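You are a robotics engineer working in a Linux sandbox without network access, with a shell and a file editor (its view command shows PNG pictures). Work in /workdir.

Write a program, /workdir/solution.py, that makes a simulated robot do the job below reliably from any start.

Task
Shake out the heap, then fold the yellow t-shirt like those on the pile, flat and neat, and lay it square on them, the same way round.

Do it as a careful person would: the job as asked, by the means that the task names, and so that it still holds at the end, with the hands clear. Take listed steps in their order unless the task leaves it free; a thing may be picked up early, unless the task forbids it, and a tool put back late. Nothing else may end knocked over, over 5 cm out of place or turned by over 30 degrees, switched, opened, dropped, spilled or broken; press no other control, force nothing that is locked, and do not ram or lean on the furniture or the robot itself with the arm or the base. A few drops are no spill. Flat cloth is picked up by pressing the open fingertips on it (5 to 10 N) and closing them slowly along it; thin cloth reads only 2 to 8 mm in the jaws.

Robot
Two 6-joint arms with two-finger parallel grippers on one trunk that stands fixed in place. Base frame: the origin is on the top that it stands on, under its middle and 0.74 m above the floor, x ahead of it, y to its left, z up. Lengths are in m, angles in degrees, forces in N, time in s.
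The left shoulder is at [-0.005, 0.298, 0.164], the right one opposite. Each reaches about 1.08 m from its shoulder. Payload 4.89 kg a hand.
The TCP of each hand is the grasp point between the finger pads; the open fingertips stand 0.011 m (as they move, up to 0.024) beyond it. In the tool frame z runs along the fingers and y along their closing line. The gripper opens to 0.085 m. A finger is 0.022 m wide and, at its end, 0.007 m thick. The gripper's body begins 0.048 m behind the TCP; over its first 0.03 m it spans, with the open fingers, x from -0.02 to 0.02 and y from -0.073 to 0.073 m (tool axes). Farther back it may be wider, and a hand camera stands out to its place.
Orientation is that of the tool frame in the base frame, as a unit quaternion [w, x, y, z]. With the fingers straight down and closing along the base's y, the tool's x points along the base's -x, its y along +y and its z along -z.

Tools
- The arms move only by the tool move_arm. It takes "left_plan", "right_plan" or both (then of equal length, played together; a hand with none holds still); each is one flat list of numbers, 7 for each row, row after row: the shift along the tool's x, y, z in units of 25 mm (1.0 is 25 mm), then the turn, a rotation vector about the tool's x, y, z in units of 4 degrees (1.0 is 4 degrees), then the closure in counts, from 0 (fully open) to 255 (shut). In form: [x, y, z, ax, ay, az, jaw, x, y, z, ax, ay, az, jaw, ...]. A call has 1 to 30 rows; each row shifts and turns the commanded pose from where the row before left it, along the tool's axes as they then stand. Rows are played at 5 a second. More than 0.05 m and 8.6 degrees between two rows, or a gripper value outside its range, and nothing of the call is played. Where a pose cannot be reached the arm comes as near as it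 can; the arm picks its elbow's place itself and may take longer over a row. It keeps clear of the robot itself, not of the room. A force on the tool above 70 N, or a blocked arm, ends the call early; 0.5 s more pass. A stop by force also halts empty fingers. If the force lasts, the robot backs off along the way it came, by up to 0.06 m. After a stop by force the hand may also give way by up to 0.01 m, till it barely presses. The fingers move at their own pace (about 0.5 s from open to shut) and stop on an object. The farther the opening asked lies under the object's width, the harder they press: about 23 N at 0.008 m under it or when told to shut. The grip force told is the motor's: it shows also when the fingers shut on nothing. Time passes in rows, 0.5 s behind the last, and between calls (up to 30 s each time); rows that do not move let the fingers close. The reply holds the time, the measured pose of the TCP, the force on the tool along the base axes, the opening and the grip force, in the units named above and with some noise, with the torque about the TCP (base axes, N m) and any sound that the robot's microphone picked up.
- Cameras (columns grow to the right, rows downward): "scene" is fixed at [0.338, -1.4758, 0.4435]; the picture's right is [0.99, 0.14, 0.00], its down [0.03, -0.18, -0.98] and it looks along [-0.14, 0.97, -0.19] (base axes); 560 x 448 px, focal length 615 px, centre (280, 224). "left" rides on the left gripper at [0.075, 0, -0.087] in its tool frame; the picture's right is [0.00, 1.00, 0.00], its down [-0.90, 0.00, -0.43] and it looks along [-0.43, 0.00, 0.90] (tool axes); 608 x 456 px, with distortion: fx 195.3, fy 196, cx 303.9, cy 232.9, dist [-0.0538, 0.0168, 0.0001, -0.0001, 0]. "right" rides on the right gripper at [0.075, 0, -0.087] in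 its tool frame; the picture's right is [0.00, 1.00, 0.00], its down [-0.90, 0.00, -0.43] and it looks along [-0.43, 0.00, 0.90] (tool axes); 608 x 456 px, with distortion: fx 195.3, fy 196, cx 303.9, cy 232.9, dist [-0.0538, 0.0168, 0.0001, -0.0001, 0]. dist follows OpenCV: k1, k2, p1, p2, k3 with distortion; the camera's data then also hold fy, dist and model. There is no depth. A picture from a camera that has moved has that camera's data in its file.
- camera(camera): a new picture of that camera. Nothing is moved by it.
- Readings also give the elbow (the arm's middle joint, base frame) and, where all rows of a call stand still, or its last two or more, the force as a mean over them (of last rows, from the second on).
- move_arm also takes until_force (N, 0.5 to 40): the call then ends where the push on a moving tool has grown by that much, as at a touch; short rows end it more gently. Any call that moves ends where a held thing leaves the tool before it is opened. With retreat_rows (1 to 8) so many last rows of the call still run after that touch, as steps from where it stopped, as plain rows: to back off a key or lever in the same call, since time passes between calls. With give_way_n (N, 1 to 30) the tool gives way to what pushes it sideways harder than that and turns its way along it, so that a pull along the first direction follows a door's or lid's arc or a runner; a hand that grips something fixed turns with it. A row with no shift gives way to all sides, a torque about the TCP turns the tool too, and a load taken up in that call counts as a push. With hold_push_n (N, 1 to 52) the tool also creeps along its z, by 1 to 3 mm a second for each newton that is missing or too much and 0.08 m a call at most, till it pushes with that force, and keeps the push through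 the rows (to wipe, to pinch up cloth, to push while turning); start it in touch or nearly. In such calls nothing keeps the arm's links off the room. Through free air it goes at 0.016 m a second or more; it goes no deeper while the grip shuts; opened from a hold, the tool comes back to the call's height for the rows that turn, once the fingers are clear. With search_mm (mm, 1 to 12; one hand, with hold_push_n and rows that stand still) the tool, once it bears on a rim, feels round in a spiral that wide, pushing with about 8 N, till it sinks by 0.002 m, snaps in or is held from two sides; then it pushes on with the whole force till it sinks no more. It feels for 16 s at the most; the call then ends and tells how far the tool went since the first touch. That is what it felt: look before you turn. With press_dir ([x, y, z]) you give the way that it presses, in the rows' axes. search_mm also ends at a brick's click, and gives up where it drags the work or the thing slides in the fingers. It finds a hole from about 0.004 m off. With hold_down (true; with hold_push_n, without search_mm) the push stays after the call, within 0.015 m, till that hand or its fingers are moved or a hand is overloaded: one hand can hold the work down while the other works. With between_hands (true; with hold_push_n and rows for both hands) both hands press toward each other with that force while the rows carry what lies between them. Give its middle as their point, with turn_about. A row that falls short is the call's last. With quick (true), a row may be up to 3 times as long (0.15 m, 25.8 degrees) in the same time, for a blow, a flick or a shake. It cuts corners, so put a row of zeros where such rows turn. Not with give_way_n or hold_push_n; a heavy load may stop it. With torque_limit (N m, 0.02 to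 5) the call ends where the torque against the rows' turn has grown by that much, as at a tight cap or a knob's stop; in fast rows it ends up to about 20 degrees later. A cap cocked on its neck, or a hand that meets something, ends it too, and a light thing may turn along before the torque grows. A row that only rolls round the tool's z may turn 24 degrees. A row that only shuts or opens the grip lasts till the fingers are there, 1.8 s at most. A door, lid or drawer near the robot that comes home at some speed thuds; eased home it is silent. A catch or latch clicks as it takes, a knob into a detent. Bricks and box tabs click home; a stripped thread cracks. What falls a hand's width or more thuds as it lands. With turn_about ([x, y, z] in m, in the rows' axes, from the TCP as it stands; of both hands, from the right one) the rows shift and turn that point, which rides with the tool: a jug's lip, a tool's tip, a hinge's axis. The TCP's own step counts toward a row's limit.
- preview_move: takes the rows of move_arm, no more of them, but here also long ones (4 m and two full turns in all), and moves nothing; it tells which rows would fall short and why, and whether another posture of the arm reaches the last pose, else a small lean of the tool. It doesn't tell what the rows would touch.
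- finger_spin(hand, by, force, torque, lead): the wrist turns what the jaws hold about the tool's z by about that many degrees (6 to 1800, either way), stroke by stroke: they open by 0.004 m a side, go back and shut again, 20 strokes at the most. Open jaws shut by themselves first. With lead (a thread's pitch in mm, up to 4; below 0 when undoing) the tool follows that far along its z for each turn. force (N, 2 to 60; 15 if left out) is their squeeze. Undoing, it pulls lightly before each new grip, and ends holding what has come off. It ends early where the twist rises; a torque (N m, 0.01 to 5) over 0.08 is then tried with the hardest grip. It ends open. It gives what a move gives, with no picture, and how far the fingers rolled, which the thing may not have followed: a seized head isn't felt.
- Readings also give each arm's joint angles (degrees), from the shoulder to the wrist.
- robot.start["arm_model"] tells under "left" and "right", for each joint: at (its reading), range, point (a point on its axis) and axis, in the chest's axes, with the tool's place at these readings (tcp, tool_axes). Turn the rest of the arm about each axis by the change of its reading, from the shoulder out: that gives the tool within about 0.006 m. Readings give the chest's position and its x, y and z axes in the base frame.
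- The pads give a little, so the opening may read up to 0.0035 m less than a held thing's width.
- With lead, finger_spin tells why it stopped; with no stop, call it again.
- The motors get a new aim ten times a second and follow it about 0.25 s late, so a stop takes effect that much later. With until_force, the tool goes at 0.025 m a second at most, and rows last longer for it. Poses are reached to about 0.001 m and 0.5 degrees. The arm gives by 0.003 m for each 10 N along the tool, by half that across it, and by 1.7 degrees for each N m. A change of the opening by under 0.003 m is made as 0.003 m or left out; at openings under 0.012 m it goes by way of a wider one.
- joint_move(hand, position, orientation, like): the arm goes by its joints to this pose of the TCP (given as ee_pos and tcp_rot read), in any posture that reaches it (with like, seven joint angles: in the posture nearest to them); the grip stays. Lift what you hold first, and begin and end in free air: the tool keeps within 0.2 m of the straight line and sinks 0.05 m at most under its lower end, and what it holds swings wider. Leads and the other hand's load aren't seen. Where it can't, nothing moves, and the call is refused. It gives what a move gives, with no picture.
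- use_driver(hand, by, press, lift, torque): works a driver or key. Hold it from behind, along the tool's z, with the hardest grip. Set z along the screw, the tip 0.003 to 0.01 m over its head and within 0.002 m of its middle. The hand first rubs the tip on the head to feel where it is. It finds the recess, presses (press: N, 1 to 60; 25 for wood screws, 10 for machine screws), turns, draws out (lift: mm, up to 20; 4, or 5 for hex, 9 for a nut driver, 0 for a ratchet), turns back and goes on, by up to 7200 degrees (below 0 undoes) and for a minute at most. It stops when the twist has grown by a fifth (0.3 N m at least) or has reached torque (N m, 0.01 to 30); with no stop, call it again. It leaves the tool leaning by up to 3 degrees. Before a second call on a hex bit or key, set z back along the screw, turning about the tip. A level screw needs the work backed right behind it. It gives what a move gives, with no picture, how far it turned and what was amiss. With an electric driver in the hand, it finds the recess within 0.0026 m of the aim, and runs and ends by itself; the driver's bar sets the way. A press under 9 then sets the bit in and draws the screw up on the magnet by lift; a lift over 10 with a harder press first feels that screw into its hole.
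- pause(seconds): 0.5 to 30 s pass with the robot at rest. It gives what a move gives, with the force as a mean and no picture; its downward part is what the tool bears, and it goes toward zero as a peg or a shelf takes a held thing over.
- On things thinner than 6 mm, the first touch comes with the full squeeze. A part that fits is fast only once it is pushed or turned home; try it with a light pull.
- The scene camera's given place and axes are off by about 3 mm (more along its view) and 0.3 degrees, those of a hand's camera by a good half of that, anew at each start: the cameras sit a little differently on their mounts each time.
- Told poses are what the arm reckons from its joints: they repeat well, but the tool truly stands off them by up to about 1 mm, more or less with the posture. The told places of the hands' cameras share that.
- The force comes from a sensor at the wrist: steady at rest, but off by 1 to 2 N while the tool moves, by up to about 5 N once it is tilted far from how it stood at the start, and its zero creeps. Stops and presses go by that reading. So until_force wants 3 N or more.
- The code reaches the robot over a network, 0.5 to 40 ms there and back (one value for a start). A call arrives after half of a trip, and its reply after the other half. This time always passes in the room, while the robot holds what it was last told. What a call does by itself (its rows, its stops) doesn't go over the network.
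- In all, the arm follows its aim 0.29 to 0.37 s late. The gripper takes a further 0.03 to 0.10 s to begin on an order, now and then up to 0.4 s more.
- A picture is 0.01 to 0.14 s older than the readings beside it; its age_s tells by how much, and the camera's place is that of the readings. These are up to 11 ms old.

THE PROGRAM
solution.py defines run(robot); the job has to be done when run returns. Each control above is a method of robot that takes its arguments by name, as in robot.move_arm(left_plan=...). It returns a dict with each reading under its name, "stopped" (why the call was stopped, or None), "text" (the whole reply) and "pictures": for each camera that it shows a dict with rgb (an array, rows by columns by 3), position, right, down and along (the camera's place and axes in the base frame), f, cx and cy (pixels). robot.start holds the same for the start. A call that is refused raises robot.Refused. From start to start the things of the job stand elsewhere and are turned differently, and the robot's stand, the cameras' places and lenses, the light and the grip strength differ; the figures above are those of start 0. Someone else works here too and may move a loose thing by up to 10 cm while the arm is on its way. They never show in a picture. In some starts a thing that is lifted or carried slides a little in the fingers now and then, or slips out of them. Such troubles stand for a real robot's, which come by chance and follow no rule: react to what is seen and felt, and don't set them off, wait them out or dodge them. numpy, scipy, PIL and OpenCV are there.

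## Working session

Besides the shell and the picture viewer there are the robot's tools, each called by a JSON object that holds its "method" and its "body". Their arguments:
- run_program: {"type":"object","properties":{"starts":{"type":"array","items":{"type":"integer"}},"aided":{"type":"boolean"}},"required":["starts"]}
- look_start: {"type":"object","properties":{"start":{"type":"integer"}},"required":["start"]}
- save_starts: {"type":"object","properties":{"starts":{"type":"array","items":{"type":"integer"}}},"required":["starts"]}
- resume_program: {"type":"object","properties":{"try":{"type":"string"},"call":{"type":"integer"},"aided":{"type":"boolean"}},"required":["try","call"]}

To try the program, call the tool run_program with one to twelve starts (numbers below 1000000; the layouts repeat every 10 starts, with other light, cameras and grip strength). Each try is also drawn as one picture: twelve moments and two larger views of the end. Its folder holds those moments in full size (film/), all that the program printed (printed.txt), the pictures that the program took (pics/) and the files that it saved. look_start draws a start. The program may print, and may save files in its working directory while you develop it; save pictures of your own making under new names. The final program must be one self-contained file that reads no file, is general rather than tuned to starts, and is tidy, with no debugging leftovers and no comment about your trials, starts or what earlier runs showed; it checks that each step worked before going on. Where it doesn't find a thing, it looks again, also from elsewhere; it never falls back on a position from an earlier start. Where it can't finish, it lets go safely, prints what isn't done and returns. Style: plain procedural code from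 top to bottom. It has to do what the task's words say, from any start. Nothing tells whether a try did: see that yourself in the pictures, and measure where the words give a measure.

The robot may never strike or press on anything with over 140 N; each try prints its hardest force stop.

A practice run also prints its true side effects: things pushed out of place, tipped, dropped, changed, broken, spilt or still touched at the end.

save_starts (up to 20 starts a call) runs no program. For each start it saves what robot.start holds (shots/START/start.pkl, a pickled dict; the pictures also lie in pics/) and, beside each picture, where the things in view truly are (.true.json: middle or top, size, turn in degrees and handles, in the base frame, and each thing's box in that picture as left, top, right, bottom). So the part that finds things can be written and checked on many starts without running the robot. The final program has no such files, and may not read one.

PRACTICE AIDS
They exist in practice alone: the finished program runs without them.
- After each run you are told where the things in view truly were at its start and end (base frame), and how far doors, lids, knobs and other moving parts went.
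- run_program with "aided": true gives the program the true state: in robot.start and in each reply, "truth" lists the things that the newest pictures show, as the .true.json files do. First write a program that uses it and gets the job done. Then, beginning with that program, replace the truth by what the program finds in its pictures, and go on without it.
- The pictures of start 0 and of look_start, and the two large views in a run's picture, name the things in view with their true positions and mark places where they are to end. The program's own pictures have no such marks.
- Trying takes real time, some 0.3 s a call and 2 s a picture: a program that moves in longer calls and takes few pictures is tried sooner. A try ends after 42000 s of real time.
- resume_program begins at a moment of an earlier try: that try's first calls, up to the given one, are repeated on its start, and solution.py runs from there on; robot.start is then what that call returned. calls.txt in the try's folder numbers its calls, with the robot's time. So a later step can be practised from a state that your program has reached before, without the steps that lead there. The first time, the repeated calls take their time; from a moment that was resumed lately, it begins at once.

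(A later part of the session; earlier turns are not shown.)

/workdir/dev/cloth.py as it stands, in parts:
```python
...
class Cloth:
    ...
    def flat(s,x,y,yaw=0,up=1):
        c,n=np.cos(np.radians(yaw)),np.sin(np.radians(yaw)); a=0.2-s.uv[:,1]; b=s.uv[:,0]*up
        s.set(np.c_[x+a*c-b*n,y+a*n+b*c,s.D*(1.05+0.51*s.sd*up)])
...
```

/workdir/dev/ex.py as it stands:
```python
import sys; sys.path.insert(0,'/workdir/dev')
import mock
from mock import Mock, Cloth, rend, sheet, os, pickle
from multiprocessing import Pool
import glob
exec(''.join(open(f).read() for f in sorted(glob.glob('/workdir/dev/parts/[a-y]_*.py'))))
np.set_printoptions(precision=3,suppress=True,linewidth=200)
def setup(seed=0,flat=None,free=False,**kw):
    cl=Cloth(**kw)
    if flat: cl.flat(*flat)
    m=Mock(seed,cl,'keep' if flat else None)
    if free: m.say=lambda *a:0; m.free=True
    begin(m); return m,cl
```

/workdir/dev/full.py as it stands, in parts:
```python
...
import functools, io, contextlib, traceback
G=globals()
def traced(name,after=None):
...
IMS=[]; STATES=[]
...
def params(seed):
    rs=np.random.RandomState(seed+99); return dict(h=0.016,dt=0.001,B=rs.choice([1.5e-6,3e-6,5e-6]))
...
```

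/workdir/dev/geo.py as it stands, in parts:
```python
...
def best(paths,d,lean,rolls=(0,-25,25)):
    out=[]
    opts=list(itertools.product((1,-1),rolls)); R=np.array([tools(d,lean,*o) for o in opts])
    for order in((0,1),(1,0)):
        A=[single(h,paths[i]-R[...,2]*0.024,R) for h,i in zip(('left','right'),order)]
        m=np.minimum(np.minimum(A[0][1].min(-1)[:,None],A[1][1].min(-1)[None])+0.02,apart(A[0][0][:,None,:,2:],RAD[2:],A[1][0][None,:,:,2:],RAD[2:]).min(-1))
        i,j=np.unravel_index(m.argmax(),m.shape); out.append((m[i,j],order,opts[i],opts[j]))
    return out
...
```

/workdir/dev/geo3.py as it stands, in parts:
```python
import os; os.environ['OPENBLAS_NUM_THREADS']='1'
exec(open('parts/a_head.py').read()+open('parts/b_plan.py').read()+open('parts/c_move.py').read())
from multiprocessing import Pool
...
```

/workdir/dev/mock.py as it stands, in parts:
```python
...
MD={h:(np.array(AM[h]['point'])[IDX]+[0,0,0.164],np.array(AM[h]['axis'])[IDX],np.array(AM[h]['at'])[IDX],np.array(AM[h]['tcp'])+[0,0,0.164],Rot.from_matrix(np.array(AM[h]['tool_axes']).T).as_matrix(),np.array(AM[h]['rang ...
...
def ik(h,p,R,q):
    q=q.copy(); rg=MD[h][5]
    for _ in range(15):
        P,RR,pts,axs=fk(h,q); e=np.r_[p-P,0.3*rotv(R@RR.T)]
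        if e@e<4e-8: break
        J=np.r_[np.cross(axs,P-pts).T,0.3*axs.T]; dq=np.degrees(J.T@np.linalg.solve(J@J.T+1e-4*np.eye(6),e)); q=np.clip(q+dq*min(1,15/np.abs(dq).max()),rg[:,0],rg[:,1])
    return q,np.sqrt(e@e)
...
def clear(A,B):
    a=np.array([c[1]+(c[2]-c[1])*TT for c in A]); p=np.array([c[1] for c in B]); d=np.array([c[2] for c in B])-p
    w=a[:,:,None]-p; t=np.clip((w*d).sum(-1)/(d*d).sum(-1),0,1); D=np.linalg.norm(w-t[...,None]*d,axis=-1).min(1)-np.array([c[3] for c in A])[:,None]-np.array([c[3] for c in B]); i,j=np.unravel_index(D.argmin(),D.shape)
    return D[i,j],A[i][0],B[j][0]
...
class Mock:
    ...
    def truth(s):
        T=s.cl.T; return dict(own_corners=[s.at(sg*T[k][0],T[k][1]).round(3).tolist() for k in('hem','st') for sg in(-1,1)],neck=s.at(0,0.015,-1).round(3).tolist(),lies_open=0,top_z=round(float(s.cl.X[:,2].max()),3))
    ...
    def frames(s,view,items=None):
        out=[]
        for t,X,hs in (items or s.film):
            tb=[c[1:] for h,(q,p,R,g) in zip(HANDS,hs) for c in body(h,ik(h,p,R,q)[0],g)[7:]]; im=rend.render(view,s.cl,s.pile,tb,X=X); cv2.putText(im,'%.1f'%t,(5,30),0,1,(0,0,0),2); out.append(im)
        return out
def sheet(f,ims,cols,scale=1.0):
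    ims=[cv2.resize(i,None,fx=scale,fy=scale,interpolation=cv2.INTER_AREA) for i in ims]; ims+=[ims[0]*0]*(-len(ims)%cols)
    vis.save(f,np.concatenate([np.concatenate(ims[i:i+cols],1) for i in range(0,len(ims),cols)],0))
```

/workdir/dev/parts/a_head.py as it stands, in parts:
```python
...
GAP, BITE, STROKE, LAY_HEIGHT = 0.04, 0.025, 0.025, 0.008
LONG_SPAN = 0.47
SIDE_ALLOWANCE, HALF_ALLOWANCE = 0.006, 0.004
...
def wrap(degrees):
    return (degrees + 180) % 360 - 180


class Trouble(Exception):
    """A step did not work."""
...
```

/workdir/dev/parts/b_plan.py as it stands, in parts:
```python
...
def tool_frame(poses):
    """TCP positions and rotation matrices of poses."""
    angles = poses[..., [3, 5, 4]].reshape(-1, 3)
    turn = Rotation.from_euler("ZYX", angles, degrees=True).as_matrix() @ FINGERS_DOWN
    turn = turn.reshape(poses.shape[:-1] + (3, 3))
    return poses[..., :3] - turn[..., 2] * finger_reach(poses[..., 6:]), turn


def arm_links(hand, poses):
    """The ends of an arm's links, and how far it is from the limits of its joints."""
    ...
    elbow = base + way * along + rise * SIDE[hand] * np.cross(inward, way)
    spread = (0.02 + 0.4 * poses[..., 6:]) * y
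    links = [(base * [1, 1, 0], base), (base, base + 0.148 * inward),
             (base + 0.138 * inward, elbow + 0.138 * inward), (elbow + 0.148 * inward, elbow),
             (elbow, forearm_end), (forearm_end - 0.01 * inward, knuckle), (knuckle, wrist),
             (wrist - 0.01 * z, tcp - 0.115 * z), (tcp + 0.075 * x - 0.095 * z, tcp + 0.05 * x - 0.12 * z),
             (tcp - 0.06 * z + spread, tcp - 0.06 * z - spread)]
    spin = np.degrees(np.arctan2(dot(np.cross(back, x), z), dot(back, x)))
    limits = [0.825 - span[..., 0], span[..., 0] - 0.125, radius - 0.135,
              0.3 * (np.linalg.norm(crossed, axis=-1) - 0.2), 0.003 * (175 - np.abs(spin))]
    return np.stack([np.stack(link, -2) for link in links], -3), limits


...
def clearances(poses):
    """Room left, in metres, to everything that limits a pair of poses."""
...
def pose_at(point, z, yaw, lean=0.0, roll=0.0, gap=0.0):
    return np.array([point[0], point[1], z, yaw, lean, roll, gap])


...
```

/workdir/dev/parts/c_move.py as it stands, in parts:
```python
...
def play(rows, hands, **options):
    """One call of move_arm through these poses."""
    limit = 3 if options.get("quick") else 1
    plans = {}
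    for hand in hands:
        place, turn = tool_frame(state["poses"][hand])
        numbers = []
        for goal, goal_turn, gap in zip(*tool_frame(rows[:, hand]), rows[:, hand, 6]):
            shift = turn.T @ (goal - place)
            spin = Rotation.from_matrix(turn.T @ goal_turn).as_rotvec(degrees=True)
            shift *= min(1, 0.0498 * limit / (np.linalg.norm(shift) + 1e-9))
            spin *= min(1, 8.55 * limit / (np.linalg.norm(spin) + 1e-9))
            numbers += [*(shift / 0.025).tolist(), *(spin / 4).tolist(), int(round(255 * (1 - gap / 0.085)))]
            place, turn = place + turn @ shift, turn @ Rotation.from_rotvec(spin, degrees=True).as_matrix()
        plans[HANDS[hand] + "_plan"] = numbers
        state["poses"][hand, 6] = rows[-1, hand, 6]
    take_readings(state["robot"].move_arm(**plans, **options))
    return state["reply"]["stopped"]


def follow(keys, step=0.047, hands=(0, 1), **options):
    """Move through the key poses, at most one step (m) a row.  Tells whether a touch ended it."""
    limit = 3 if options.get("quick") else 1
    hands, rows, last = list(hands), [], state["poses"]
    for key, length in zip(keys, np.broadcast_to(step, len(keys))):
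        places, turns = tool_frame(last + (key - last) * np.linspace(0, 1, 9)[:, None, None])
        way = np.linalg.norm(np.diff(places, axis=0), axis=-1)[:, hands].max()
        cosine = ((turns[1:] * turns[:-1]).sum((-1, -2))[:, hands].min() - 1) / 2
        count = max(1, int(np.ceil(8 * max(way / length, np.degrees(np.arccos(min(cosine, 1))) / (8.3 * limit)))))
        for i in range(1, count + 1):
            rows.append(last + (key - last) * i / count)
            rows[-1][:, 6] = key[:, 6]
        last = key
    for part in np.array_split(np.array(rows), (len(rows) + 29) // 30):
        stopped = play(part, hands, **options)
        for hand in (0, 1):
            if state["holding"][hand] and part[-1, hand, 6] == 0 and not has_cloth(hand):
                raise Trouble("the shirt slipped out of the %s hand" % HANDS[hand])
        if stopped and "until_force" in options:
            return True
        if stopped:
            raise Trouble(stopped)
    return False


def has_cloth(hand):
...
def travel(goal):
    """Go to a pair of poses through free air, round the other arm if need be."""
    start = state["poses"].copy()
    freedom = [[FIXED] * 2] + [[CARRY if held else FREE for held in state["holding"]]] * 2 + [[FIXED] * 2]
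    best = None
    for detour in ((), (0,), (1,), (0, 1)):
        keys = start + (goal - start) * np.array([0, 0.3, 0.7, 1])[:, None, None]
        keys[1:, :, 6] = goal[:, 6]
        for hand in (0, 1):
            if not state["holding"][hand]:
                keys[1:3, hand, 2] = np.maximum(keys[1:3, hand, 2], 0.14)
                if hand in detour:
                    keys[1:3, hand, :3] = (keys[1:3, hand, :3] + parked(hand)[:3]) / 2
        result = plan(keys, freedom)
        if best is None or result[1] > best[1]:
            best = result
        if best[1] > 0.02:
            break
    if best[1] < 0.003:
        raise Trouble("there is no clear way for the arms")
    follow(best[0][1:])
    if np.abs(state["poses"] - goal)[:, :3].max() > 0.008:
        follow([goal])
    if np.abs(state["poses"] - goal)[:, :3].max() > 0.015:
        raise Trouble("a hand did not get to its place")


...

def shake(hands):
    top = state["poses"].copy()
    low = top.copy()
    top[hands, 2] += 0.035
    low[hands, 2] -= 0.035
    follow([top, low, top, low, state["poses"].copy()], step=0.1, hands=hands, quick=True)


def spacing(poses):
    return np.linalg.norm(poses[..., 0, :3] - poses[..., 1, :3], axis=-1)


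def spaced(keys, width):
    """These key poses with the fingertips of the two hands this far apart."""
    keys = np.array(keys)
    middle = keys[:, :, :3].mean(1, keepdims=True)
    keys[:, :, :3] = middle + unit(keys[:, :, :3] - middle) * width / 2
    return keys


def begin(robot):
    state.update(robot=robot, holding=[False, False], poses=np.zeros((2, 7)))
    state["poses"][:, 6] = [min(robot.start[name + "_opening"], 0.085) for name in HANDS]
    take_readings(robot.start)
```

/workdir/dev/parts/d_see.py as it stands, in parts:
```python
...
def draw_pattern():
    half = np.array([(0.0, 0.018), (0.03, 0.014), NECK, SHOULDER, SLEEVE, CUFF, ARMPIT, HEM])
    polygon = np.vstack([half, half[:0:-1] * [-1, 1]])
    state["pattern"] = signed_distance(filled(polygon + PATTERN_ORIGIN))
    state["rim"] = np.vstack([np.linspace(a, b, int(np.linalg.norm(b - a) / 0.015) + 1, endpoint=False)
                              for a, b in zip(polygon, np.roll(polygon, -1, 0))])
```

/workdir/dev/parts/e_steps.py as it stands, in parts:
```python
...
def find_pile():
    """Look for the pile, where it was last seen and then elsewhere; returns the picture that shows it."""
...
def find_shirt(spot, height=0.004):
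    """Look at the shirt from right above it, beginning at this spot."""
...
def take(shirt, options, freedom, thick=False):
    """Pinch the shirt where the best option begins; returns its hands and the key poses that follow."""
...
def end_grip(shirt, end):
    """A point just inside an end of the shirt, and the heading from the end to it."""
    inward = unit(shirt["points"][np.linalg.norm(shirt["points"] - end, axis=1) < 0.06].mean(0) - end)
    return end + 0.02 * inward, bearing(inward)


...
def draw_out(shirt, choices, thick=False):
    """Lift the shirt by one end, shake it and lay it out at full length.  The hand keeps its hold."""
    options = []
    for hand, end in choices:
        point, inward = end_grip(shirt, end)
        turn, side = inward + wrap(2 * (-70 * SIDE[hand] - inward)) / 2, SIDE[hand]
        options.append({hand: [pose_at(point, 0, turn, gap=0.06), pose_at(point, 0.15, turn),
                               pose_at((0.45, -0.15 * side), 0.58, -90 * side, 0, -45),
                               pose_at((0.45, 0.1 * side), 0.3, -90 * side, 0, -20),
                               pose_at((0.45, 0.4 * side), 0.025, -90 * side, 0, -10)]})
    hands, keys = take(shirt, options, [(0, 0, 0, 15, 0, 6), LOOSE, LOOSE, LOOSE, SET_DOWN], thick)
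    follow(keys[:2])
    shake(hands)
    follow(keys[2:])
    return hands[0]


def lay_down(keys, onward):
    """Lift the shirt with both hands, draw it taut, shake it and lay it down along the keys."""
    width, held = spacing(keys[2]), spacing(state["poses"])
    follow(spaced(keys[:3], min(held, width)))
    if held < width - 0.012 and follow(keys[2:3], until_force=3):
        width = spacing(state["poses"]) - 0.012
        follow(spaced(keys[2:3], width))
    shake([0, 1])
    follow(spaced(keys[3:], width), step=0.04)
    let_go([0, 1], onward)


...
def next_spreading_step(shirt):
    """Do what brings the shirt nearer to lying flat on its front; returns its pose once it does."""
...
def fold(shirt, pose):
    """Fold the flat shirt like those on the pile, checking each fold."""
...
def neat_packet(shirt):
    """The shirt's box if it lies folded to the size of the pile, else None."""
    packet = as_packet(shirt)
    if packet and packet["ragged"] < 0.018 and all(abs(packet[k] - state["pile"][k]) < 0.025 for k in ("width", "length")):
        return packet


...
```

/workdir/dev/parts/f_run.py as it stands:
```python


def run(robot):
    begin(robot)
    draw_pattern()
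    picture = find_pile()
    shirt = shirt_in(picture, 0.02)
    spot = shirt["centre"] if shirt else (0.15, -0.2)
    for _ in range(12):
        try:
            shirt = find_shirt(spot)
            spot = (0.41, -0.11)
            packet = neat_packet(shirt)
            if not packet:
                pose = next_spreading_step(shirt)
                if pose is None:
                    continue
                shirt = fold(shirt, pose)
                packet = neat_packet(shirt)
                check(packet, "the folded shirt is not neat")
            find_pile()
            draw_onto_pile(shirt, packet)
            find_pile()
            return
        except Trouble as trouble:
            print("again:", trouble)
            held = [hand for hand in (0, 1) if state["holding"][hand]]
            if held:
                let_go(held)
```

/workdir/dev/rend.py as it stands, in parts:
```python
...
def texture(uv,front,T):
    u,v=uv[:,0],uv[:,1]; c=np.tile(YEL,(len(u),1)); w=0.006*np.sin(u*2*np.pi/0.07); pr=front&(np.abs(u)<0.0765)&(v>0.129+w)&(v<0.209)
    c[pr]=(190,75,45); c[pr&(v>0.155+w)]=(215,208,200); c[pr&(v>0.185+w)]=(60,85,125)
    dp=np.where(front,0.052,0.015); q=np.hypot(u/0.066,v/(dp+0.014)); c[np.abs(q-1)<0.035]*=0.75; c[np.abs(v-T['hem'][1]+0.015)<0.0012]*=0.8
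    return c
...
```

```bash
cd /workdir/dev; sed -i 's/^G=globals()/import ex; G=vars(ex)/' full.py
sed -i 's/for _ in range(12):/for _ in range(ROUNDS):/' parts/f_run.py; sed -i 's/^LONG_SPAN = 0.47/LONG_SPAN, ROUNDS = 0.47, int(__import__("os").environ.get("ROUNDS",7))/' parts/a_head.py
ROUNDS=4 timeout 570 python3 full.py 0 2
```

```text
SEED 2 {'h': 0.016, 'dt': 0.001, 'B': np.float64(3e-06)} [0.118 0.171 2.086]
     box {'heading': 1.273, 'back': [0.013, 0.17], 'length': 0.208, 'width': 0.169, 'centre': [0.117, 0.173], 'ragged': 0.002, 'fill': 0.919}
     box {'heading': 32.769, 'back': [0.094, -0.241], 'length': 0.199, 'width': 0.182, 'centre': [0.178, -0.187], 'ragged': 0.008, 'fill': 0.889}
     box {'heading': 5.458, 'back': [0.075, -0.204], 'length': 0.211, 'width': 0.187, 'centre': [0.18, -0.194], 'ragged': 0.01, 'fill': 0.828}
     fit [ 0.318 -0.157 54.574] 115.9 mm red 665
     fit [  0.035  -0.196 218.941  50.54    0.162] 60.1 mm red 665
     plan [(np.float64(0.034), 11), (np.float64(0.063), 0)] 0.5s
  26.3 (awake 18.9) draw_out
     plan [(np.float64(0.079), 0), (np.float64(0.079), 0)] 0.1s
  51.0 (awake 34.4) draw_out
     plan [(np.float64(0.079), 0), (np.float64(0.079), 0)] 0.0s
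  73.2 (awake 56.7) draw_out
     plan [(np.float64(0.079), 0), (np.float64(0.079), 0)] 0.1s
  95.5 (awake 78.3) draw_out
     plan [(np.float64(0.035), 1), (np.float64(0.035), 1)] 0.6s
  122.1 (awake 104.8) spread_between_ends
     fit [  0.476  -0.113 166.526] 46.5 mm red 0
     fit [  0.507  -0.297 217.128 139.888   0.131] 15.0 mm red 0
     plan [(np.float64(0.032), 23), (np.float64(0.016), 91), (np.float64(0.011), 149), (np.float64(0.03), 45), (np.float64(0.034), 3), (np.float64(0.029), 25)] 2.3s
      !! t=140.3 reach left (np.float64(0.015), array([ 33.,  36.,   2.,  50.,  62., -49.]), array([ 0.45, -0.14,  0.63]))
      !! t=142.9 wall left w1
      !! t=143.1 table left fore
  158.0 (awake 130.2) draw_out
     plan [(np.float64(0.079), 0), (np.float64(0.079), 0)] 0.1s
      !! t=167.0 reach left (np.float64(0.031), array([ -30.,  -46.,  146.,  127.,   81., -175.]), array([0.39, 0.41, 0.23]))
  205.0 (awake 177.3) draw_out
  205.0 travel TROUBLE there is no clear way for the arms
again: there is no clear way for the arms
  207.7 travel TROUBLE there is no clear way for the arms
again: there is no clear way for the arms
  207.7 travel TROUBLE there is no clear way for the arms
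again: there is no clear way for the arms
  end t=208 awake 180 cpu 198

SEED 0 {'h': 0.016, 'dt': 0.001, 'B': np.float64(3e-06)} [0.126 0.199 4.316]
     box {'heading': 5.194, 'back': [0.024, 0.19], 'length': 0.205, 'width': 0.17, 'centre': [0.126, 0.2], 'ragged': 0.004, 'fill': 0.829}
     box {'heading': -97.363, 'back': [0.193, -0.078], 'length': 0.209, 'width': 0.146, 'centre': [0.179, -0.181], 'ragged': 0.03, 'fill': 0.839}
     box {'heading': 5.194, 'back': [0.022, 0.18], 'length': 0.208, 'width': 0.198, 'centre': [0.125, 0.189], 'ragged': 0.001, 'fill': 0.883}
     box {'heading': -106.076, 'back': [0.207, -0.073], 'length': 0.227, 'width': 0.154, 'centre': [0.175, -0.182], 'ragged': 0.02, 'fill': 0.84}
     box {'heading': 4.399, 'back': [0.07, 0.195], 'length': 0.159, 'width': 0.17, 'centre': [0.149, 0.201], 'ragged': 0.02, 'fill': 0.959}
     fit [ 0.329 -0.268 20.576] 121.4 mm red 204
     fit [  0.185  -0.411 244.849 179.971  -0.001] 61.2 mm red 204
     plan [(np.float64(0.029), 25), (np.float64(0.03), 18), (np.float64(0.034), 11), (np.float64(0.033), 13), (np.float64(0.079), 0), (np.float64(0.035), 0)] 2.0s
  29.9 (awake 25.0) draw_out
     plan [(np.float64(0.079), 0), (np.float64(0.075), 0)] 0.1s
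  53.4 (awake 46.0) draw_out
     plan [(np.float64(0.079), 0), (np.float64(0.079), 0)] 0.1s
  76.4 (awake 59.2) draw_out
     plan [(np.float64(0.079), 0), (np.float64(0.079), 0)] 0.0s
  86.1 draw_out TROUBLE the shirt is no longer where it was seen
again: the shirt is no longer where it was seen
     box {'heading': -80.003, 'back': [0.432, 0.466], 'length': 0.425, 'width': 0.169, 'centre': [0.469, 0.257], 'ragged': 0.047, 'fill': 0.938}
     fit [  0.32    0.404 137.561] 63.4 mm red 852
     fit [  0.4     0.407 141.169  41.211   0.135] 16.0 mm red 852
     plan [(np.float64(0.079), 0), (np.float64(0.079), 0)] 0.1s
  109.6 (awake 92.4) draw_out
     plan [(np.float64(0.079), 0), (np.float64(0.079), 0)] 0.1s
  131.8 (awake 109.0) draw_out
     plan [(np.float64(0.079), 0), (np.float64(0.077), 0)] 0.1s
  154.1 (awake 127.9) draw_out
     plan [(np.float64(0.079), 0), (np.float64(0.079), 0)] 0.1s
  176.4 (awake 150.2) draw_out
     plan [(np.float64(0.035), 1), (np.float64(0.035), 1)] 0.8s
  203.2 (awake 176.9) spread_between_ends
     box {'heading': -87.739, 'back': [0.539, 0.041], 'length': 0.373, 'width': 0.195, 'centre': [0.547, -0.145], 'ragged': 0.076, 'fill': 0.969}
     fit [  0.427  -0.102 182.58 ] 49.0 mm red 655
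     fit [  0.546   0.062 111.222  41.482   0.17 ] 14.7 mm red 655
     plan [(np.float64(0.035), 0), (np.float64(0.028), 29)] 0.7s
      !! t=222.0 reach left (np.float64(0.096), array([  29.,   46.,    2.,   25.,   53., -100.]), array([ 0.46, -0.12,  0.57]))
      !! t=222.2 wall left fore
      !! t=222.5 table left upper
  236.8 (awake 210.6) draw_out
     plan [(np.float64(0.079), 0), (np.float64(0.047), 0)] 0.1s
      !! t=245.5 reach left (np.float64(0.028), array([ -51.,  -44.,  155.,  148.,   82., -175.]), array([0.37, 0.55, 0.2 ]))
  292.1 (awake 265.9) draw_out
  292.1 travel TROUBLE there is no clear way for the arms
again: there is no clear way for the arms
  294.8 travel TROUBLE there is no clear way for the arms
again: there is no clear way for the arms
  end t=295 awake 269 cpu 287

<string>:189: RuntimeWarning: divide by zero encountered in scalar divide
```

View /tmp/a.png

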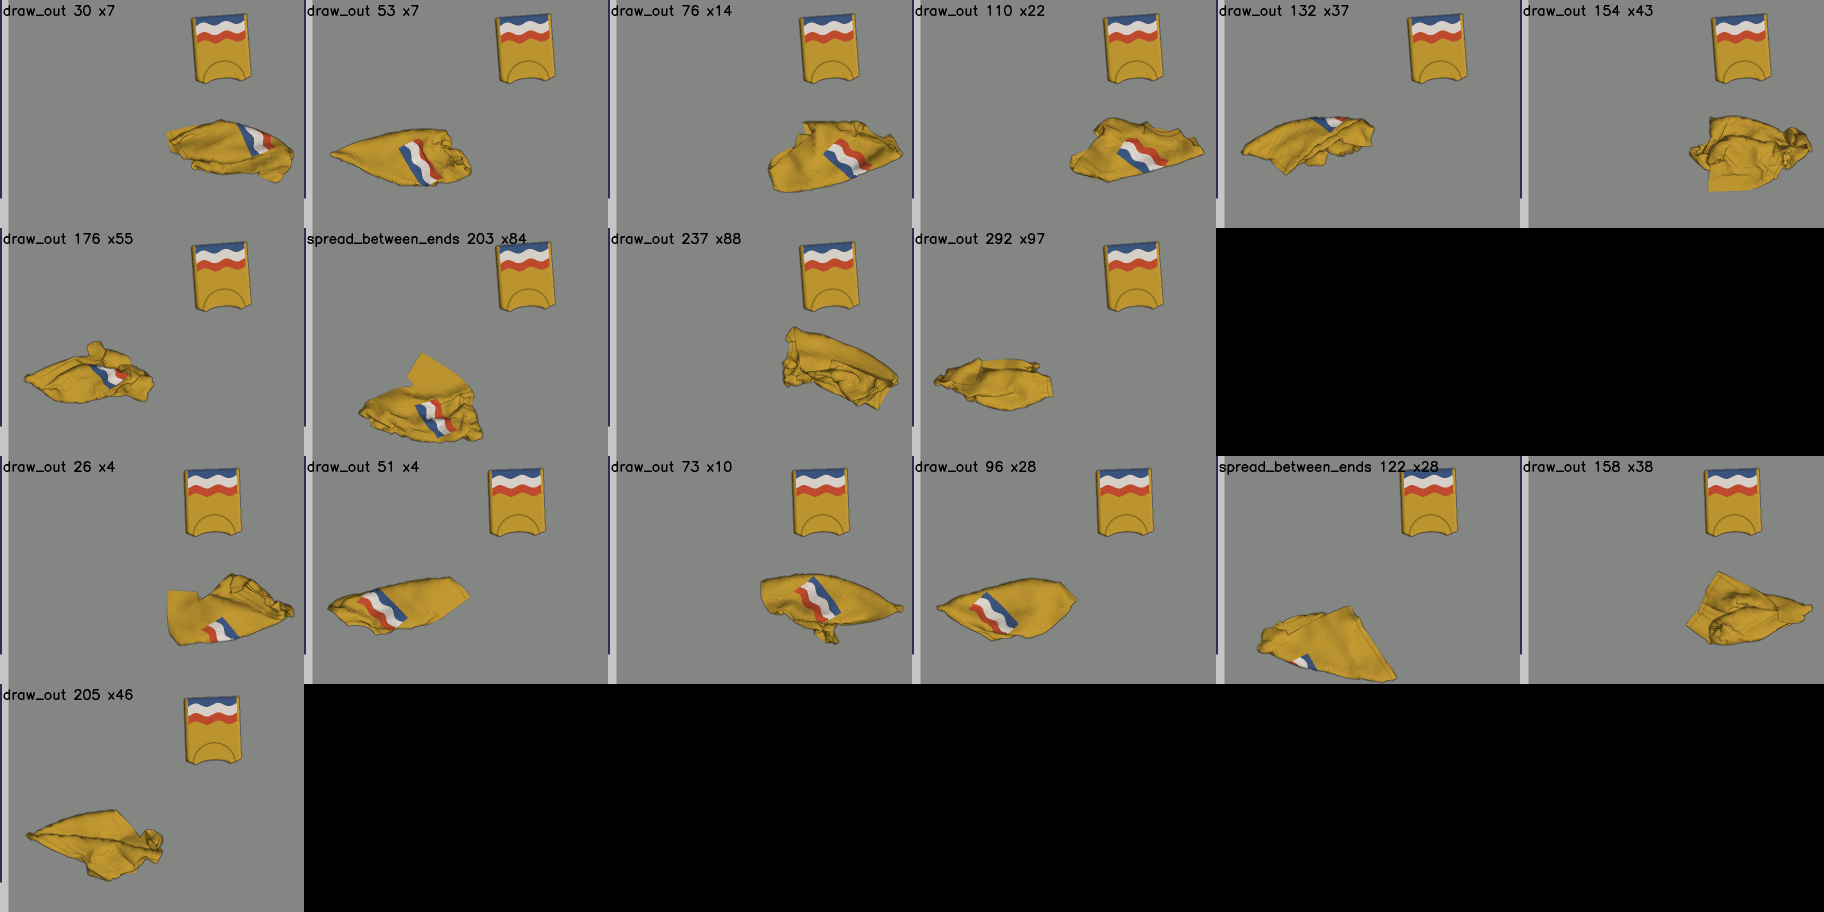

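```bash
cd /workdir/dev; sed -i 's/=(60,85,125)/=(70,89,120)/' rend.py; cat > t3.py <<'E'
from ex import *
rs=np.random.RandomState(0); q=mock.MD['left'][2].copy()
for yaw,roll in((-90,-45),(-90,-30),(-120,-45),(-60,-45),(-90,-55)):
  for z in(0.5,0.58,0.62):
    P=pose_at((0.45,-0.15),z,yaw,0,roll); tcp,R=tool_frame(P); L,lim=arm_links(0,P)
    q=mock.MD['left'][2].copy(); P0=pose_at((0.5,0),0.3,0)
    for t in np.linspace(0,1,12): q,e=mock.ik('left',*tool_frame(P0+(P-P0)*t),q)
    print(yaw,roll,z,np.round(lim,3),q.round(),round(e,4),R[:,2].round(2))
E
python3 t3.py
```

```text
-90 -45 0.5 [0.175 0.525 0.411 0.177 0.373] [ 30.   7.  75. 108.  52. -51.] 0.0 [ 0.   -0.71 -0.71]
-90 -45 0.58 [0.114 0.586 0.411 0.177 0.373] [ 30.  10.  59.  96.  52. -51.] 0.0 [ 0.   -0.71 -0.71]
-90 -45 0.62 [0.082 0.618 0.411 0.177 0.373] [ 30.  13.  49.  89.  52. -51.] 0.0001 [ 0.   -0.71 -0.71]
-90 -30 0.5 [0.109 0.591 0.451 0.214 0.372] [ 35.  14.  58.  90.  66. -51.] 0.0 [ 0.   -0.5  -0.87]
-90 -30 0.58 [0.048 0.652 0.451 0.214 0.372] [ 35.  20.  36.  75.  66. -51.] 0.0001 [ 0.   -0.5  -0.87]
-90 -30 0.62 [0.016 0.684 0.451 0.214 0.372] [ 35.  28.  16.  63.  66. -51.] 0.0001 [ 0.   -0.5  -0.87]
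-120 -45 0.5 [0.085 0.615 0.497 0.152 0.246] [ 28.  20.  50.  69.  45. -93.] 0.0002 [-0.35 -0.61 -0.71]
-120 -45 0.58 [0.026 0.674 0.497 0.152 0.246] [ 28.  29.  24.  51.  45. -93.] 0.0001 [-0.35 -0.61 -0.71]
-120 -45 0.62 [-0.005  0.705  0.497  0.152  0.246] [ 28.  45.   2.  29.  45. -93.] 0.1283 [-0.35 -0.61 -0.71]
-60 -45 0.5 [0.211 0.489 0.368 0.23  0.478] [ 39.   3.  83. 128.  75. -16.] 0.0 [ 0.35 -0.61 -0.71]
-60 -45 0.58 [0.149 0.551 0.368 0.23  0.478] [ 39.   5.  68. 116.  75. -16.] 0.0 [ 0.35 -0.61 -0.71]
-60 -45 0.62 [0.117 0.583 0.368 0.23  0.478] [ 39.   7.  60. 110.  75. -16.] 0.0 [ 0.35 -0.61 -0.71]
-90 -55 0.5 [0.218 0.482 0.39  0.146 0.381] [ 27.   4.  84. 122.  43. -48.] 0.0 [ 0.   -0.82 -0.57]
-90 -55 0.58 [0.159 0.541 0.39  0.146 0.381] [ 27.   6.  71. 110.  43. -48.] 0.0 [ 0.   -0.82 -0.57]
-90 -55 0.62 [0.127 0.573 0.39  0.146 0.381] [ 27.   7.  63. 103.  43. -48.] 0.0 [ 0.   -0.82 -0.57]
```

```bash
cd /workdir/dev; python3 - <<'E'
def sub(f,a,b):
    p='/workdir/dev/parts/'+f; s=open(p).read(); assert a in s,a; open(p,'w').write(s.replace(a,b))
sub('b_plan.py','0.825 - span','0.812 - span')
sub('c_move.py','''def shake(hands):
    top = state["poses"].copy()
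    low = top.copy()
    top[hands, 2] += 0.035
    low[hands, 2] -= 0.035
    follow([top, low, top, low, state["poses"].copy()], step=0.1, hands=hands, quick=True)
''','''def lift_and_shake(keys, hands):
    low = keys[-1].copy()
    low[hands, 2] -= 0.07
    follow([*keys, keys[-1], low, keys[-1], low, keys[-1]], step=0.08, quick=True)
''')
sub('c_move.py','''        if stopped:
            raise Trouble(stopped)
    return False''','''        if stopped:
            raise Trouble(stopped)
    if np.abs(state["poses"] - keys[-1])[hands, :3].max() > 0.04:
        raise Trouble("a hand did not get to its place")
    return False''')
sub('c_move.py','''    if best[1] < 0.003:
        raise Trouble("there is no clear way for the arms")
    follow(best[0][1:])
    if np.abs(state["poses"] - goal)[:, :3].max() > 0.008:
        follow([goal])
    if np.abs(state["poses"] - goal)[:, :3].max() > 0.015:
        raise Trouble("a hand did not get to its place")
''','''    if best[1] < min(0.003, clearances(start).min() - 0.003):
        raise Trouble("there is no clear way for the arms")
    follow(best[0][1:])
''')
sub('c_move.py','''    for key, length in zip(keys, np.broadcast_to(step, len(keys))):''','''    for key, length in zip(keys, np.broadcast_to(step, len(keys))):''')
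sub('c_move.py','(8.3 * limit)','(16 if options.get("quick") else 8.3)')
sub('c_move.py','''    limit = 3 if options.get("quick") else 1
    hands, rows, last''','''    hands, rows, last''')
sub('e_steps.py','''    follow(keys[:2])
    shake(hands)
    follow(keys[2:])
''','''    lift_and_shake(keys[:2], hands)
    follow(keys[2:], step=0.06, quick=True)
''')
sub('e_steps.py','''    follow(spaced(keys[:3], min(held, width)))
    if held < width - 0.012 and follow(keys[2:3], until_force=3):
        width = spacing(state["poses"]) - 0.012
        follow(spaced(keys[2:3], width))
    shake([0, 1])
''','''    lifting = spaced(keys[:3], min(held, width))
    if held < width - 0.012:
        follow(lifting, step=0.07, quick=True)
        if follow(keys[2:3], until_force=3):
            width = spacing(state["poses"]) - 0.012
        lifting = spaced(keys[2:3], width)
    lift_and_shake(lifting, [0, 1])
''')
sub('e_steps.py','0.58, -90 * side, 0, -45','0.565, -90 * side, 0, -50')
E
cat > stage.py <<'E'
"""stage.py: runs from a synthetic diagonal lay on"""
from full import *
def diag(a):
    seed,up,mirror=a; IMS.clear(); STATES.clear(); state.clear(); out=io.StringIO(); t=time.time()
    with contextlib.redirect_stdout(out):
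        kw=params(seed); cl=Cloth(**kw); cl.flat(0.42,-0.1,90+(37 if mirror else -37)+(180 if mirror else 0),up); m=Mock(seed,cl,'keep'); print('CASE',a,kw,np.round(m.pile,3))
        try:
            begin(m); draw_pattern(); find_pile(); sh=find_shirt((0.42,-0.1)); T=m.truth()['own_corners']; C=np.array(T)[:,:2]
            r=C[np.argmin(C[:,1])]; l=C[np.argmax(C[:,1])]; p,inw=end_grip(sh,r)
            take(sh,[{1:[pose_at(p,0,inw+wrap(2*(90-inw))/2,gap=0.06)]}],[ON_CLOTH]); G['spread_between_ends'](sh,l)
            G['run'](m) if False else rest(m)
        except Exception: traceback.print_exc(file=out)
        print('  end t=%.0f awake %.0f cpu %.0f'%(m.t,m.awake,time.time()-t))
    pickle.dump((list(IMS),list(STATES),m.pile,kw),open('/tmp/stage_%d.pkl'%seed,'wb')); print(out.getvalue(),flush=True); return list(IMS)
def rest(m):
    for i in range(3):
        shirt=find_shirt((0.41,-0.11)); pose=next_spreading_step(shirt)
        if pose is not None: break
    else: return
    shirt=fold(shirt,pose); packet=neat_packet(shirt); find_pile(); G['draw_onto_pile'](shirt,packet); find_pile()
def no(*a): raise Exception('shake_out')
if __name__=='__main__':
    G['shake_out']=no
    R=Pool(2).map(diag,[(int(s),1 if int(s)%2 else -1,int(s)//2%2) for s in sys.argv[1:]],1); n=8
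    sheet('/tmp/a.png',sum([r+[r[0]*0]*(-len(r)%n) for r in R if r],[]),n,0.4)
E
timeout 570 python3 stage.py 0 1 2 3
```

```text
CASE (0, -1, 0) {'h': 0.016, 'dt': 0.001, 'B': np.float64(3e-06)} [0.126 0.199 4.316]
     box {'heading': 4.316, 'back': [0.02, 0.192], 'length': 0.207, 'width': 0.17, 'centre': [0.123, 0.199], 'ragged': 0.001, 'fill': 0.978}
     plan [(np.float64(0.035), 1), (np.float64(0.035), 1)] 0.6s
  31.7 (awake 13.8) spread_between_ends
     fit [  0.366  -0.233 212.44 ] 46.3 mm red 0
     fit [  0.469   0.033 124.317  45.011   0.182] 3.2 mm red 0
     plan [(np.float64(0.035), 0), (np.float64(0.035), 0), (np.float64(-0.01), 225), (np.float64(-0.01), 225)] 1.3s
  57.8 (awake 29.0) lay_sideways
     fit [  0.393   0.041 104.565] 24.2 mm red 0
     fit [  0.393   0.036 105.454  84.979   0.36 ] 12.7 mm red 0
Traceback (most recent call last):
  File "/workdir/dev/stage.py", line 11, in diag
    G['run'](m) if False else rest(m)
                              ~~~~^^^
  File "/workdir/dev/stage.py", line 17, in rest
    shirt=find_shirt((0.41,-0.11)); pose=next_spreading_step(shirt)
                                         ~~~~~~~~~~~~~~~~~~~^^^^^^^
  File "<string>", line 783, in next_spreading_step
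  File "/workdir/dev/stage.py", line 21, in no
    def no(*a): raise Exception('shake_out')
                ^^^^^^^^^^^^^^^^^^^^^^^^^^^^
Exception: shake_out
  end t=61 awake 32 cpu 52

CASE (1, 1, 0) {'h': 0.016, 'dt': 0.001, 'B': np.float64(1.5e-06)} [  0.117   0.199 -20.995]
     box {'heading': -20.807, 'back': [0.015, 0.236], 'length': 0.208, 'width': 0.171, 'centre': [0.112, 0.199], 'ragged': 0.001, 'fill': 0.969}
     plan [(np.float64(0.035), 1), (np.float64(0.035), 1)] 0.7s
  31.7 (awake 16.1) spread_between_ends
     fit [  0.365  -0.232 213.273] 47.4 mm red 0
     fit [  0.463   0.033 124.935  45.477   0.183] 4.0 mm red 0
     plan [(np.float64(0.035), 0), (np.float64(0.035), 0), (np.float64(-0.012), 249), (np.float64(-0.012), 249)] 1.3s
  57.7 (awake 41.9) lay_sideways
     fit [  0.628  -0.191 338.747] 34.6 mm red 899
     fit [  0.358   0.03  109.751 126.545   0.243] 13.7 mm red 899
Traceback (most recent call last):
  File "/workdir/dev/stage.py", line 11, in diag
    G['run'](m) if False else rest(m)
                              ~~~~^^^
  File "/workdir/dev/stage.py", line 17, in rest
    shirt=find_shirt((0.41,-0.11)); pose=next_spreading_step(shirt)
                                         ~~~~~~~~~~~~~~~~~~~^^^^^^^
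  File "<string>", line 783, in next_spreading_step
  File "/workdir/dev/stage.py", line 21, in no
    def no(*a): raise Exception('shake_out')
                ^^^^^^^^^^^^^^^^^^^^^^^^^^^^
Exception: shake_out
  end t=61 awake 45 cpu 62

CASE (3, 1, 1) {'h': 0.016, 'dt': 0.001, 'B': np.float64(1.5e-06)} [ 0.126  0.198 -8.782]
     box {'heading': 126.876, 'back': [0.505, -0.213], 'length': 0.364, 'width': 0.291, 'centre': [0.396, -0.067], 'ragged': 0.075, 'fill': 0.94}
     box {'heading': -8.616, 'back': [0.024, 0.215], 'length': 0.207, 'width': 0.171, 'centre': [0.127, 0.199], 'ragged': 0.001, 'fill': 0.965}
     plan [(np.float64(0.035), 1), (np.float64(0.035), 1)] 0.6s
  30.9 (awake 13.7) spread_between_ends
     fit [  0.463   0.061 111.97 ] 47.9 mm red 0
     fit [  0.393  -0.222 203.337 131.528   0.194] 5.4 mm red 0
     plan [(np.float64(0.014), 90), (np.float64(0.015), 86), (np.float64(0.015), 102), (np.float64(0.015), 90)] 1.7s
      !! t=37.4 wall right link
  57.6 (awake 31.3) lay_sideways
     fit [  0.393   0.042 101.042] 20.5 mm red 0
     fit [  0.356   0.026 106.1   160.756   0.196] 16.0 mm red 0
Traceback (most recent call last):
  File "/workdir/dev/stage.py", line 11, in diag
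    G['run'](m) if False else rest(m)
                              ~~~~^^^
  File "/workdir/dev/stage.py", line 17, in rest
    shirt=find_shirt((0.41,-0.11)); pose=next_spreading_step(shirt)
                                         ~~~~~~~~~~~~~~~~~~~^^^^^^^
  File "<string>", line 783, in next_spreading_step
  File "/workdir/dev/stage.py", line 21, in no
    def no(*a): raise Exception('shake_out')
                ^^^^^^^^^^^^^^^^^^^^^^^^^^^^
Exception: shake_out
  end t=60 awake 34 cpu 56

CASE (2, -1, 1) {'h': 0.016, 'dt': 0.001, 'B': np.float64(3e-06)} [0.118 0.171 2.086]
     box {'heading': 2.045, 'back': [0.01, 0.168], 'length': 0.208, 'width': 0.169, 'centre': [0.114, 0.172], 'ragged': 0.001, 'fill': 0.972}
     plan [(np.float64(0.035), 1), (np.float64(0.035), 1)] 0.6s
  30.9 (awake 13.9) spread_between_ends
     fit [  0.375  -0.202 199.487] 49.0 mm red 0
     fit [  0.386  -0.221 203.962 131.561   0.198] 5.5 mm red 0
     plan [(np.float64(0.009), 131), (np.float64(0.009), 126), (np.float64(0.009), 145), (np.float64(0.01), 133)] 1.8s
      !! t=37.4 wall right link
  57.1 (awake 28.5) lay_sideways
     fit [  0.351   0.06  107.863] 7.6 mm red 918
     plan [(np.float64(0.035), 0), (np.float64(0.035), 0), (np.float64(0.009), 81), (np.float64(0.009), 81)] 1.7s
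  78.1 (awake 39.3) lay_sideways
     fit [  0.364   0.053 111.383] 5.2 mm red 0
     plan [(np.float64(0.049), 0), (np.float64(0.049), 0), (np.float64(0.002), 126), (np.float64(0.002), 126)] 0.5s
  94.9 (awake 44.9) fold_over
     plan [(np.float64(0.024), 25), (np.float64(0.024), 24), (np.float64(0.024), 23), (np.float64(0.024), 23)] 0.9s
  112.1 (awake 51.8) fold_over
     box {'heading': 114.261, 'back': [0.53, -0.334], 'length': 0.407, 'width': 0.155, 'centre': [0.446, -0.149], 'ragged': 0.003, 'fill': 0.952}
     plan [(np.float64(0.027), 96), (np.float64(0.008), 308), (np.float64(0.027), 91), (np.float64(0.033), 59), (np.float64(0.029), 119), (np.float64(0.033), 79), (np.float64(-0.015), 1053), (np.float64(0.024), 303)] 1.9s
      !! t=130.5 reach left (np.float64(0.006), array([ 62.,  78.,   2.,  76., 120.,  72.]), array([ 0.46, -0.37,  0.11]))
  131.7 (awake 62.2) fold_over
     box {'heading': -68.305, 'back': [0.458, -0.16], 'length': 0.209, 'width': 0.16, 'centre': [0.497, -0.257], 'ragged': 0.005, 'fill': 0.93}
     box {'heading': 2.268, 'back': [0.009, 0.168], 'length': 0.208, 'width': 0.169, 'centre': [0.113, 0.172], 'ragged': 0.001, 'fill': 0.977}
     box {'heading': -67.084, 'back': [0.411, -0.146], 'length': 0.235, 'width': 0.092, 'centre': [0.457, -0.254], 'ragged': 0.015, 'fill': 0.945}
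     plan [(np.float64(0.006), 129), (np.float64(0.035), 1)] 0.7s
  159.0 (awake 77.4) draw_onto_pile
     box {'heading': 0.24, 'back': [-0.068, 0.165], 'length': 0.287, 'width': 0.191, 'centre': [0.076, 0.165], 'ragged': 0.022, 'fill': 0.887}
  end t=164 awake 83 cpu 148

<string>:189: RuntimeWarning: divide by zero encountered in scalar divide
<string>:189: RuntimeWarning: divide by zero encountered in scalar divide
```

View /tmp/a.png

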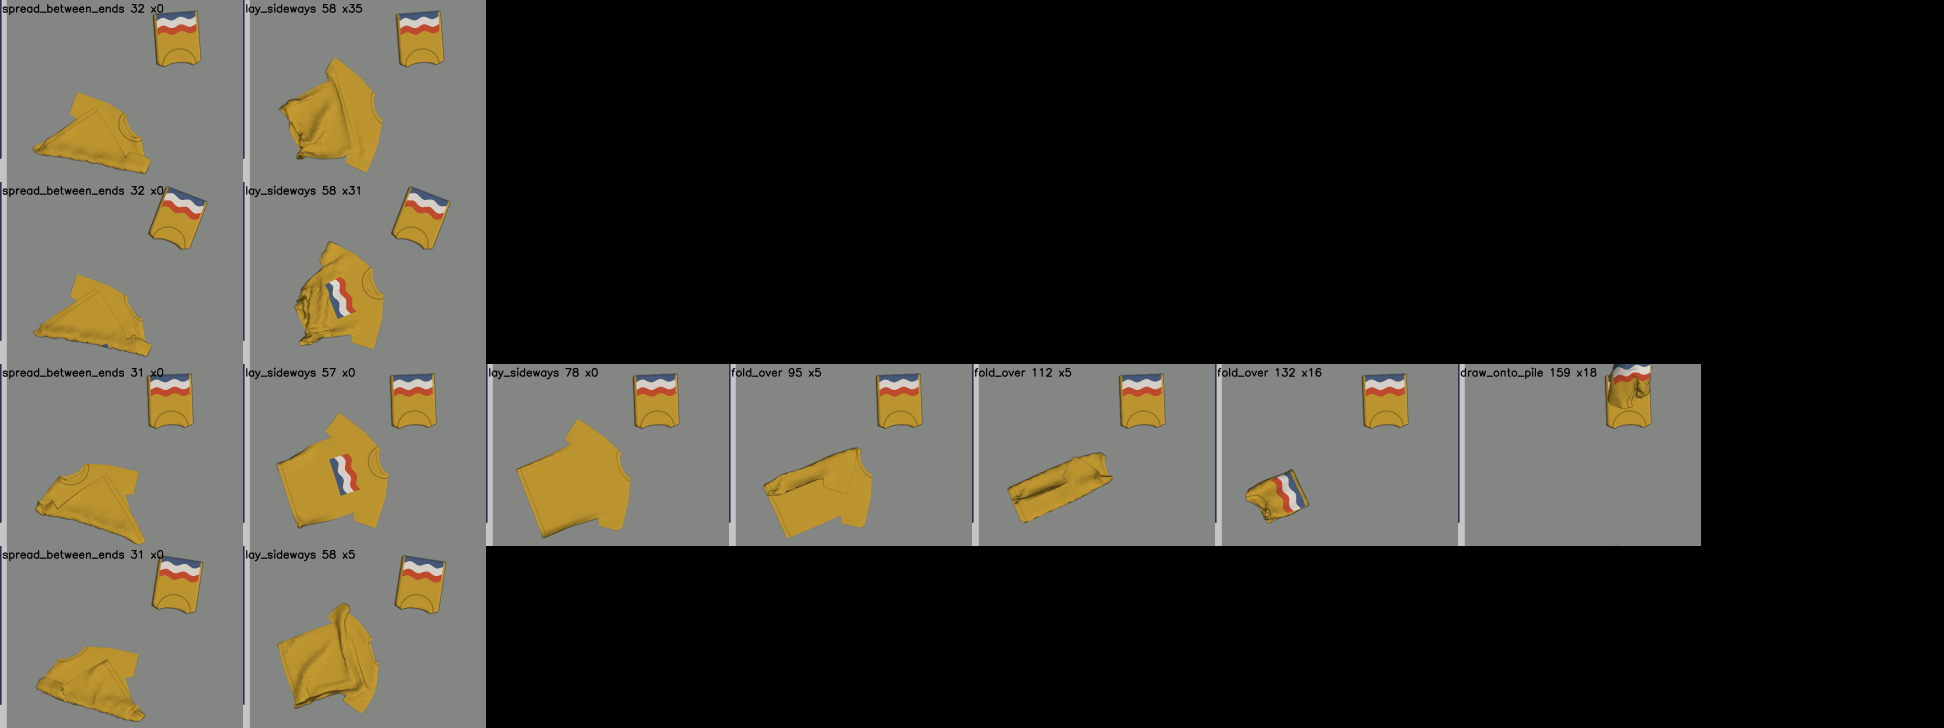

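```bash
cd /workdir/dev; cat > t4.py <<'E'
from full import *
def load(seed,i,f='stage'):
    I,S,pile,kw=pickle.load(open('/tmp/%s_%d.pkl'%(f,seed),'rb')); state.clear(); cl=Cloth(**kw); m=Mock(seed,cl,S[i][1]); begin(m); draw_pattern(); return m
def a(_):
    m=load(0,0); find_pile(); sh=find_shirt((0.41,-0.11)); m.filming=0.35; os.environ['XC']='1'; next_spreading_step(sh)
    f=[x for x in m.film]; return m.frames(rend.cam((1.1,-0.55,0.55),(0.35,-0.13,0.22),640),f[4:28])
def b(_):
    m=load(2,5); sh=None; find_pile(); sh=find_shirt((0.48,-0.22),0.012); p=neat_packet(sh); m.filming=0.6; G['draw_onto_pile'](sh,p)
    return m.frames(rend.cam((0.9,0.3,0.8),(0.33,0.0,0.0),750),m.film[:24])
def go(f): return f(0)
if __name__=='__main__':
    A,B=Pool(2).map(go,[a,b]); sheet('/tmp/a.png',A,6,0.5); sheet('/tmp/b.png',B,6,0.5)
E
timeout 570 python3 t4.py 2>&1 | cut -c1-220 | head -40
```

```text
<string>:189: RuntimeWarning: divide by zero encountered in scalar divide
     box {'heading': 2.045, 'back': [0.01, 0.168], 'length': 0.208, 'width': 0.169, 'centre': [0.114, 0.172], 'ragged': 0.001, 'fill': 0.972}
     box {'heading': -68.682, 'back': [0.42, -0.144], 'length': 0.233, 'width': 0.099, 'centre': [0.462, -0.253], 'ragged': 0.01, 'fill': 0.939}
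     box {'heading': -68.6, 'back': [0.458, -0.16], 'length': 0.209, 'width': 0.16, 'centre': [0.496, -0.257], 'ragged': 0.005, 'fill': 0.929}
     plan [(np.float64(0.005), 135), (np.float64(0.035), 1)] 0.8s
  28.8 (awake 14.1) draw_onto_pile
     box {'heading': 4.316, 'back': [0.02, 0.192], 'length': 0.207, 'width': 0.17, 'centre': [0.123, 0.199], 'ragged': 0.001, 'fill': 0.978}
     fit [  0.365  -0.234 212.441] 46.3 mm red 0
     fit [  0.468   0.032 124.392  45.067   0.183] 3.2 mm red 0
     plan [(np.float64(0.035), 0), (np.float64(0.035), 0), (np.float64(-0.011), 232), (np.float64(-0.011), 232)] 1.7s
   XC 3 23.04 [(True, 14, np.float64(0.007), [-0.0, -0.7, -0.3]), (True, 19, np.float64(0.014), [-0.2, 0.8, -0.1])] [0.136 0.362] [-1. -1. -1.] [0.149 0.36 ] [0. 1.]
  27.9 (awake 14.5) lay_sideways
```

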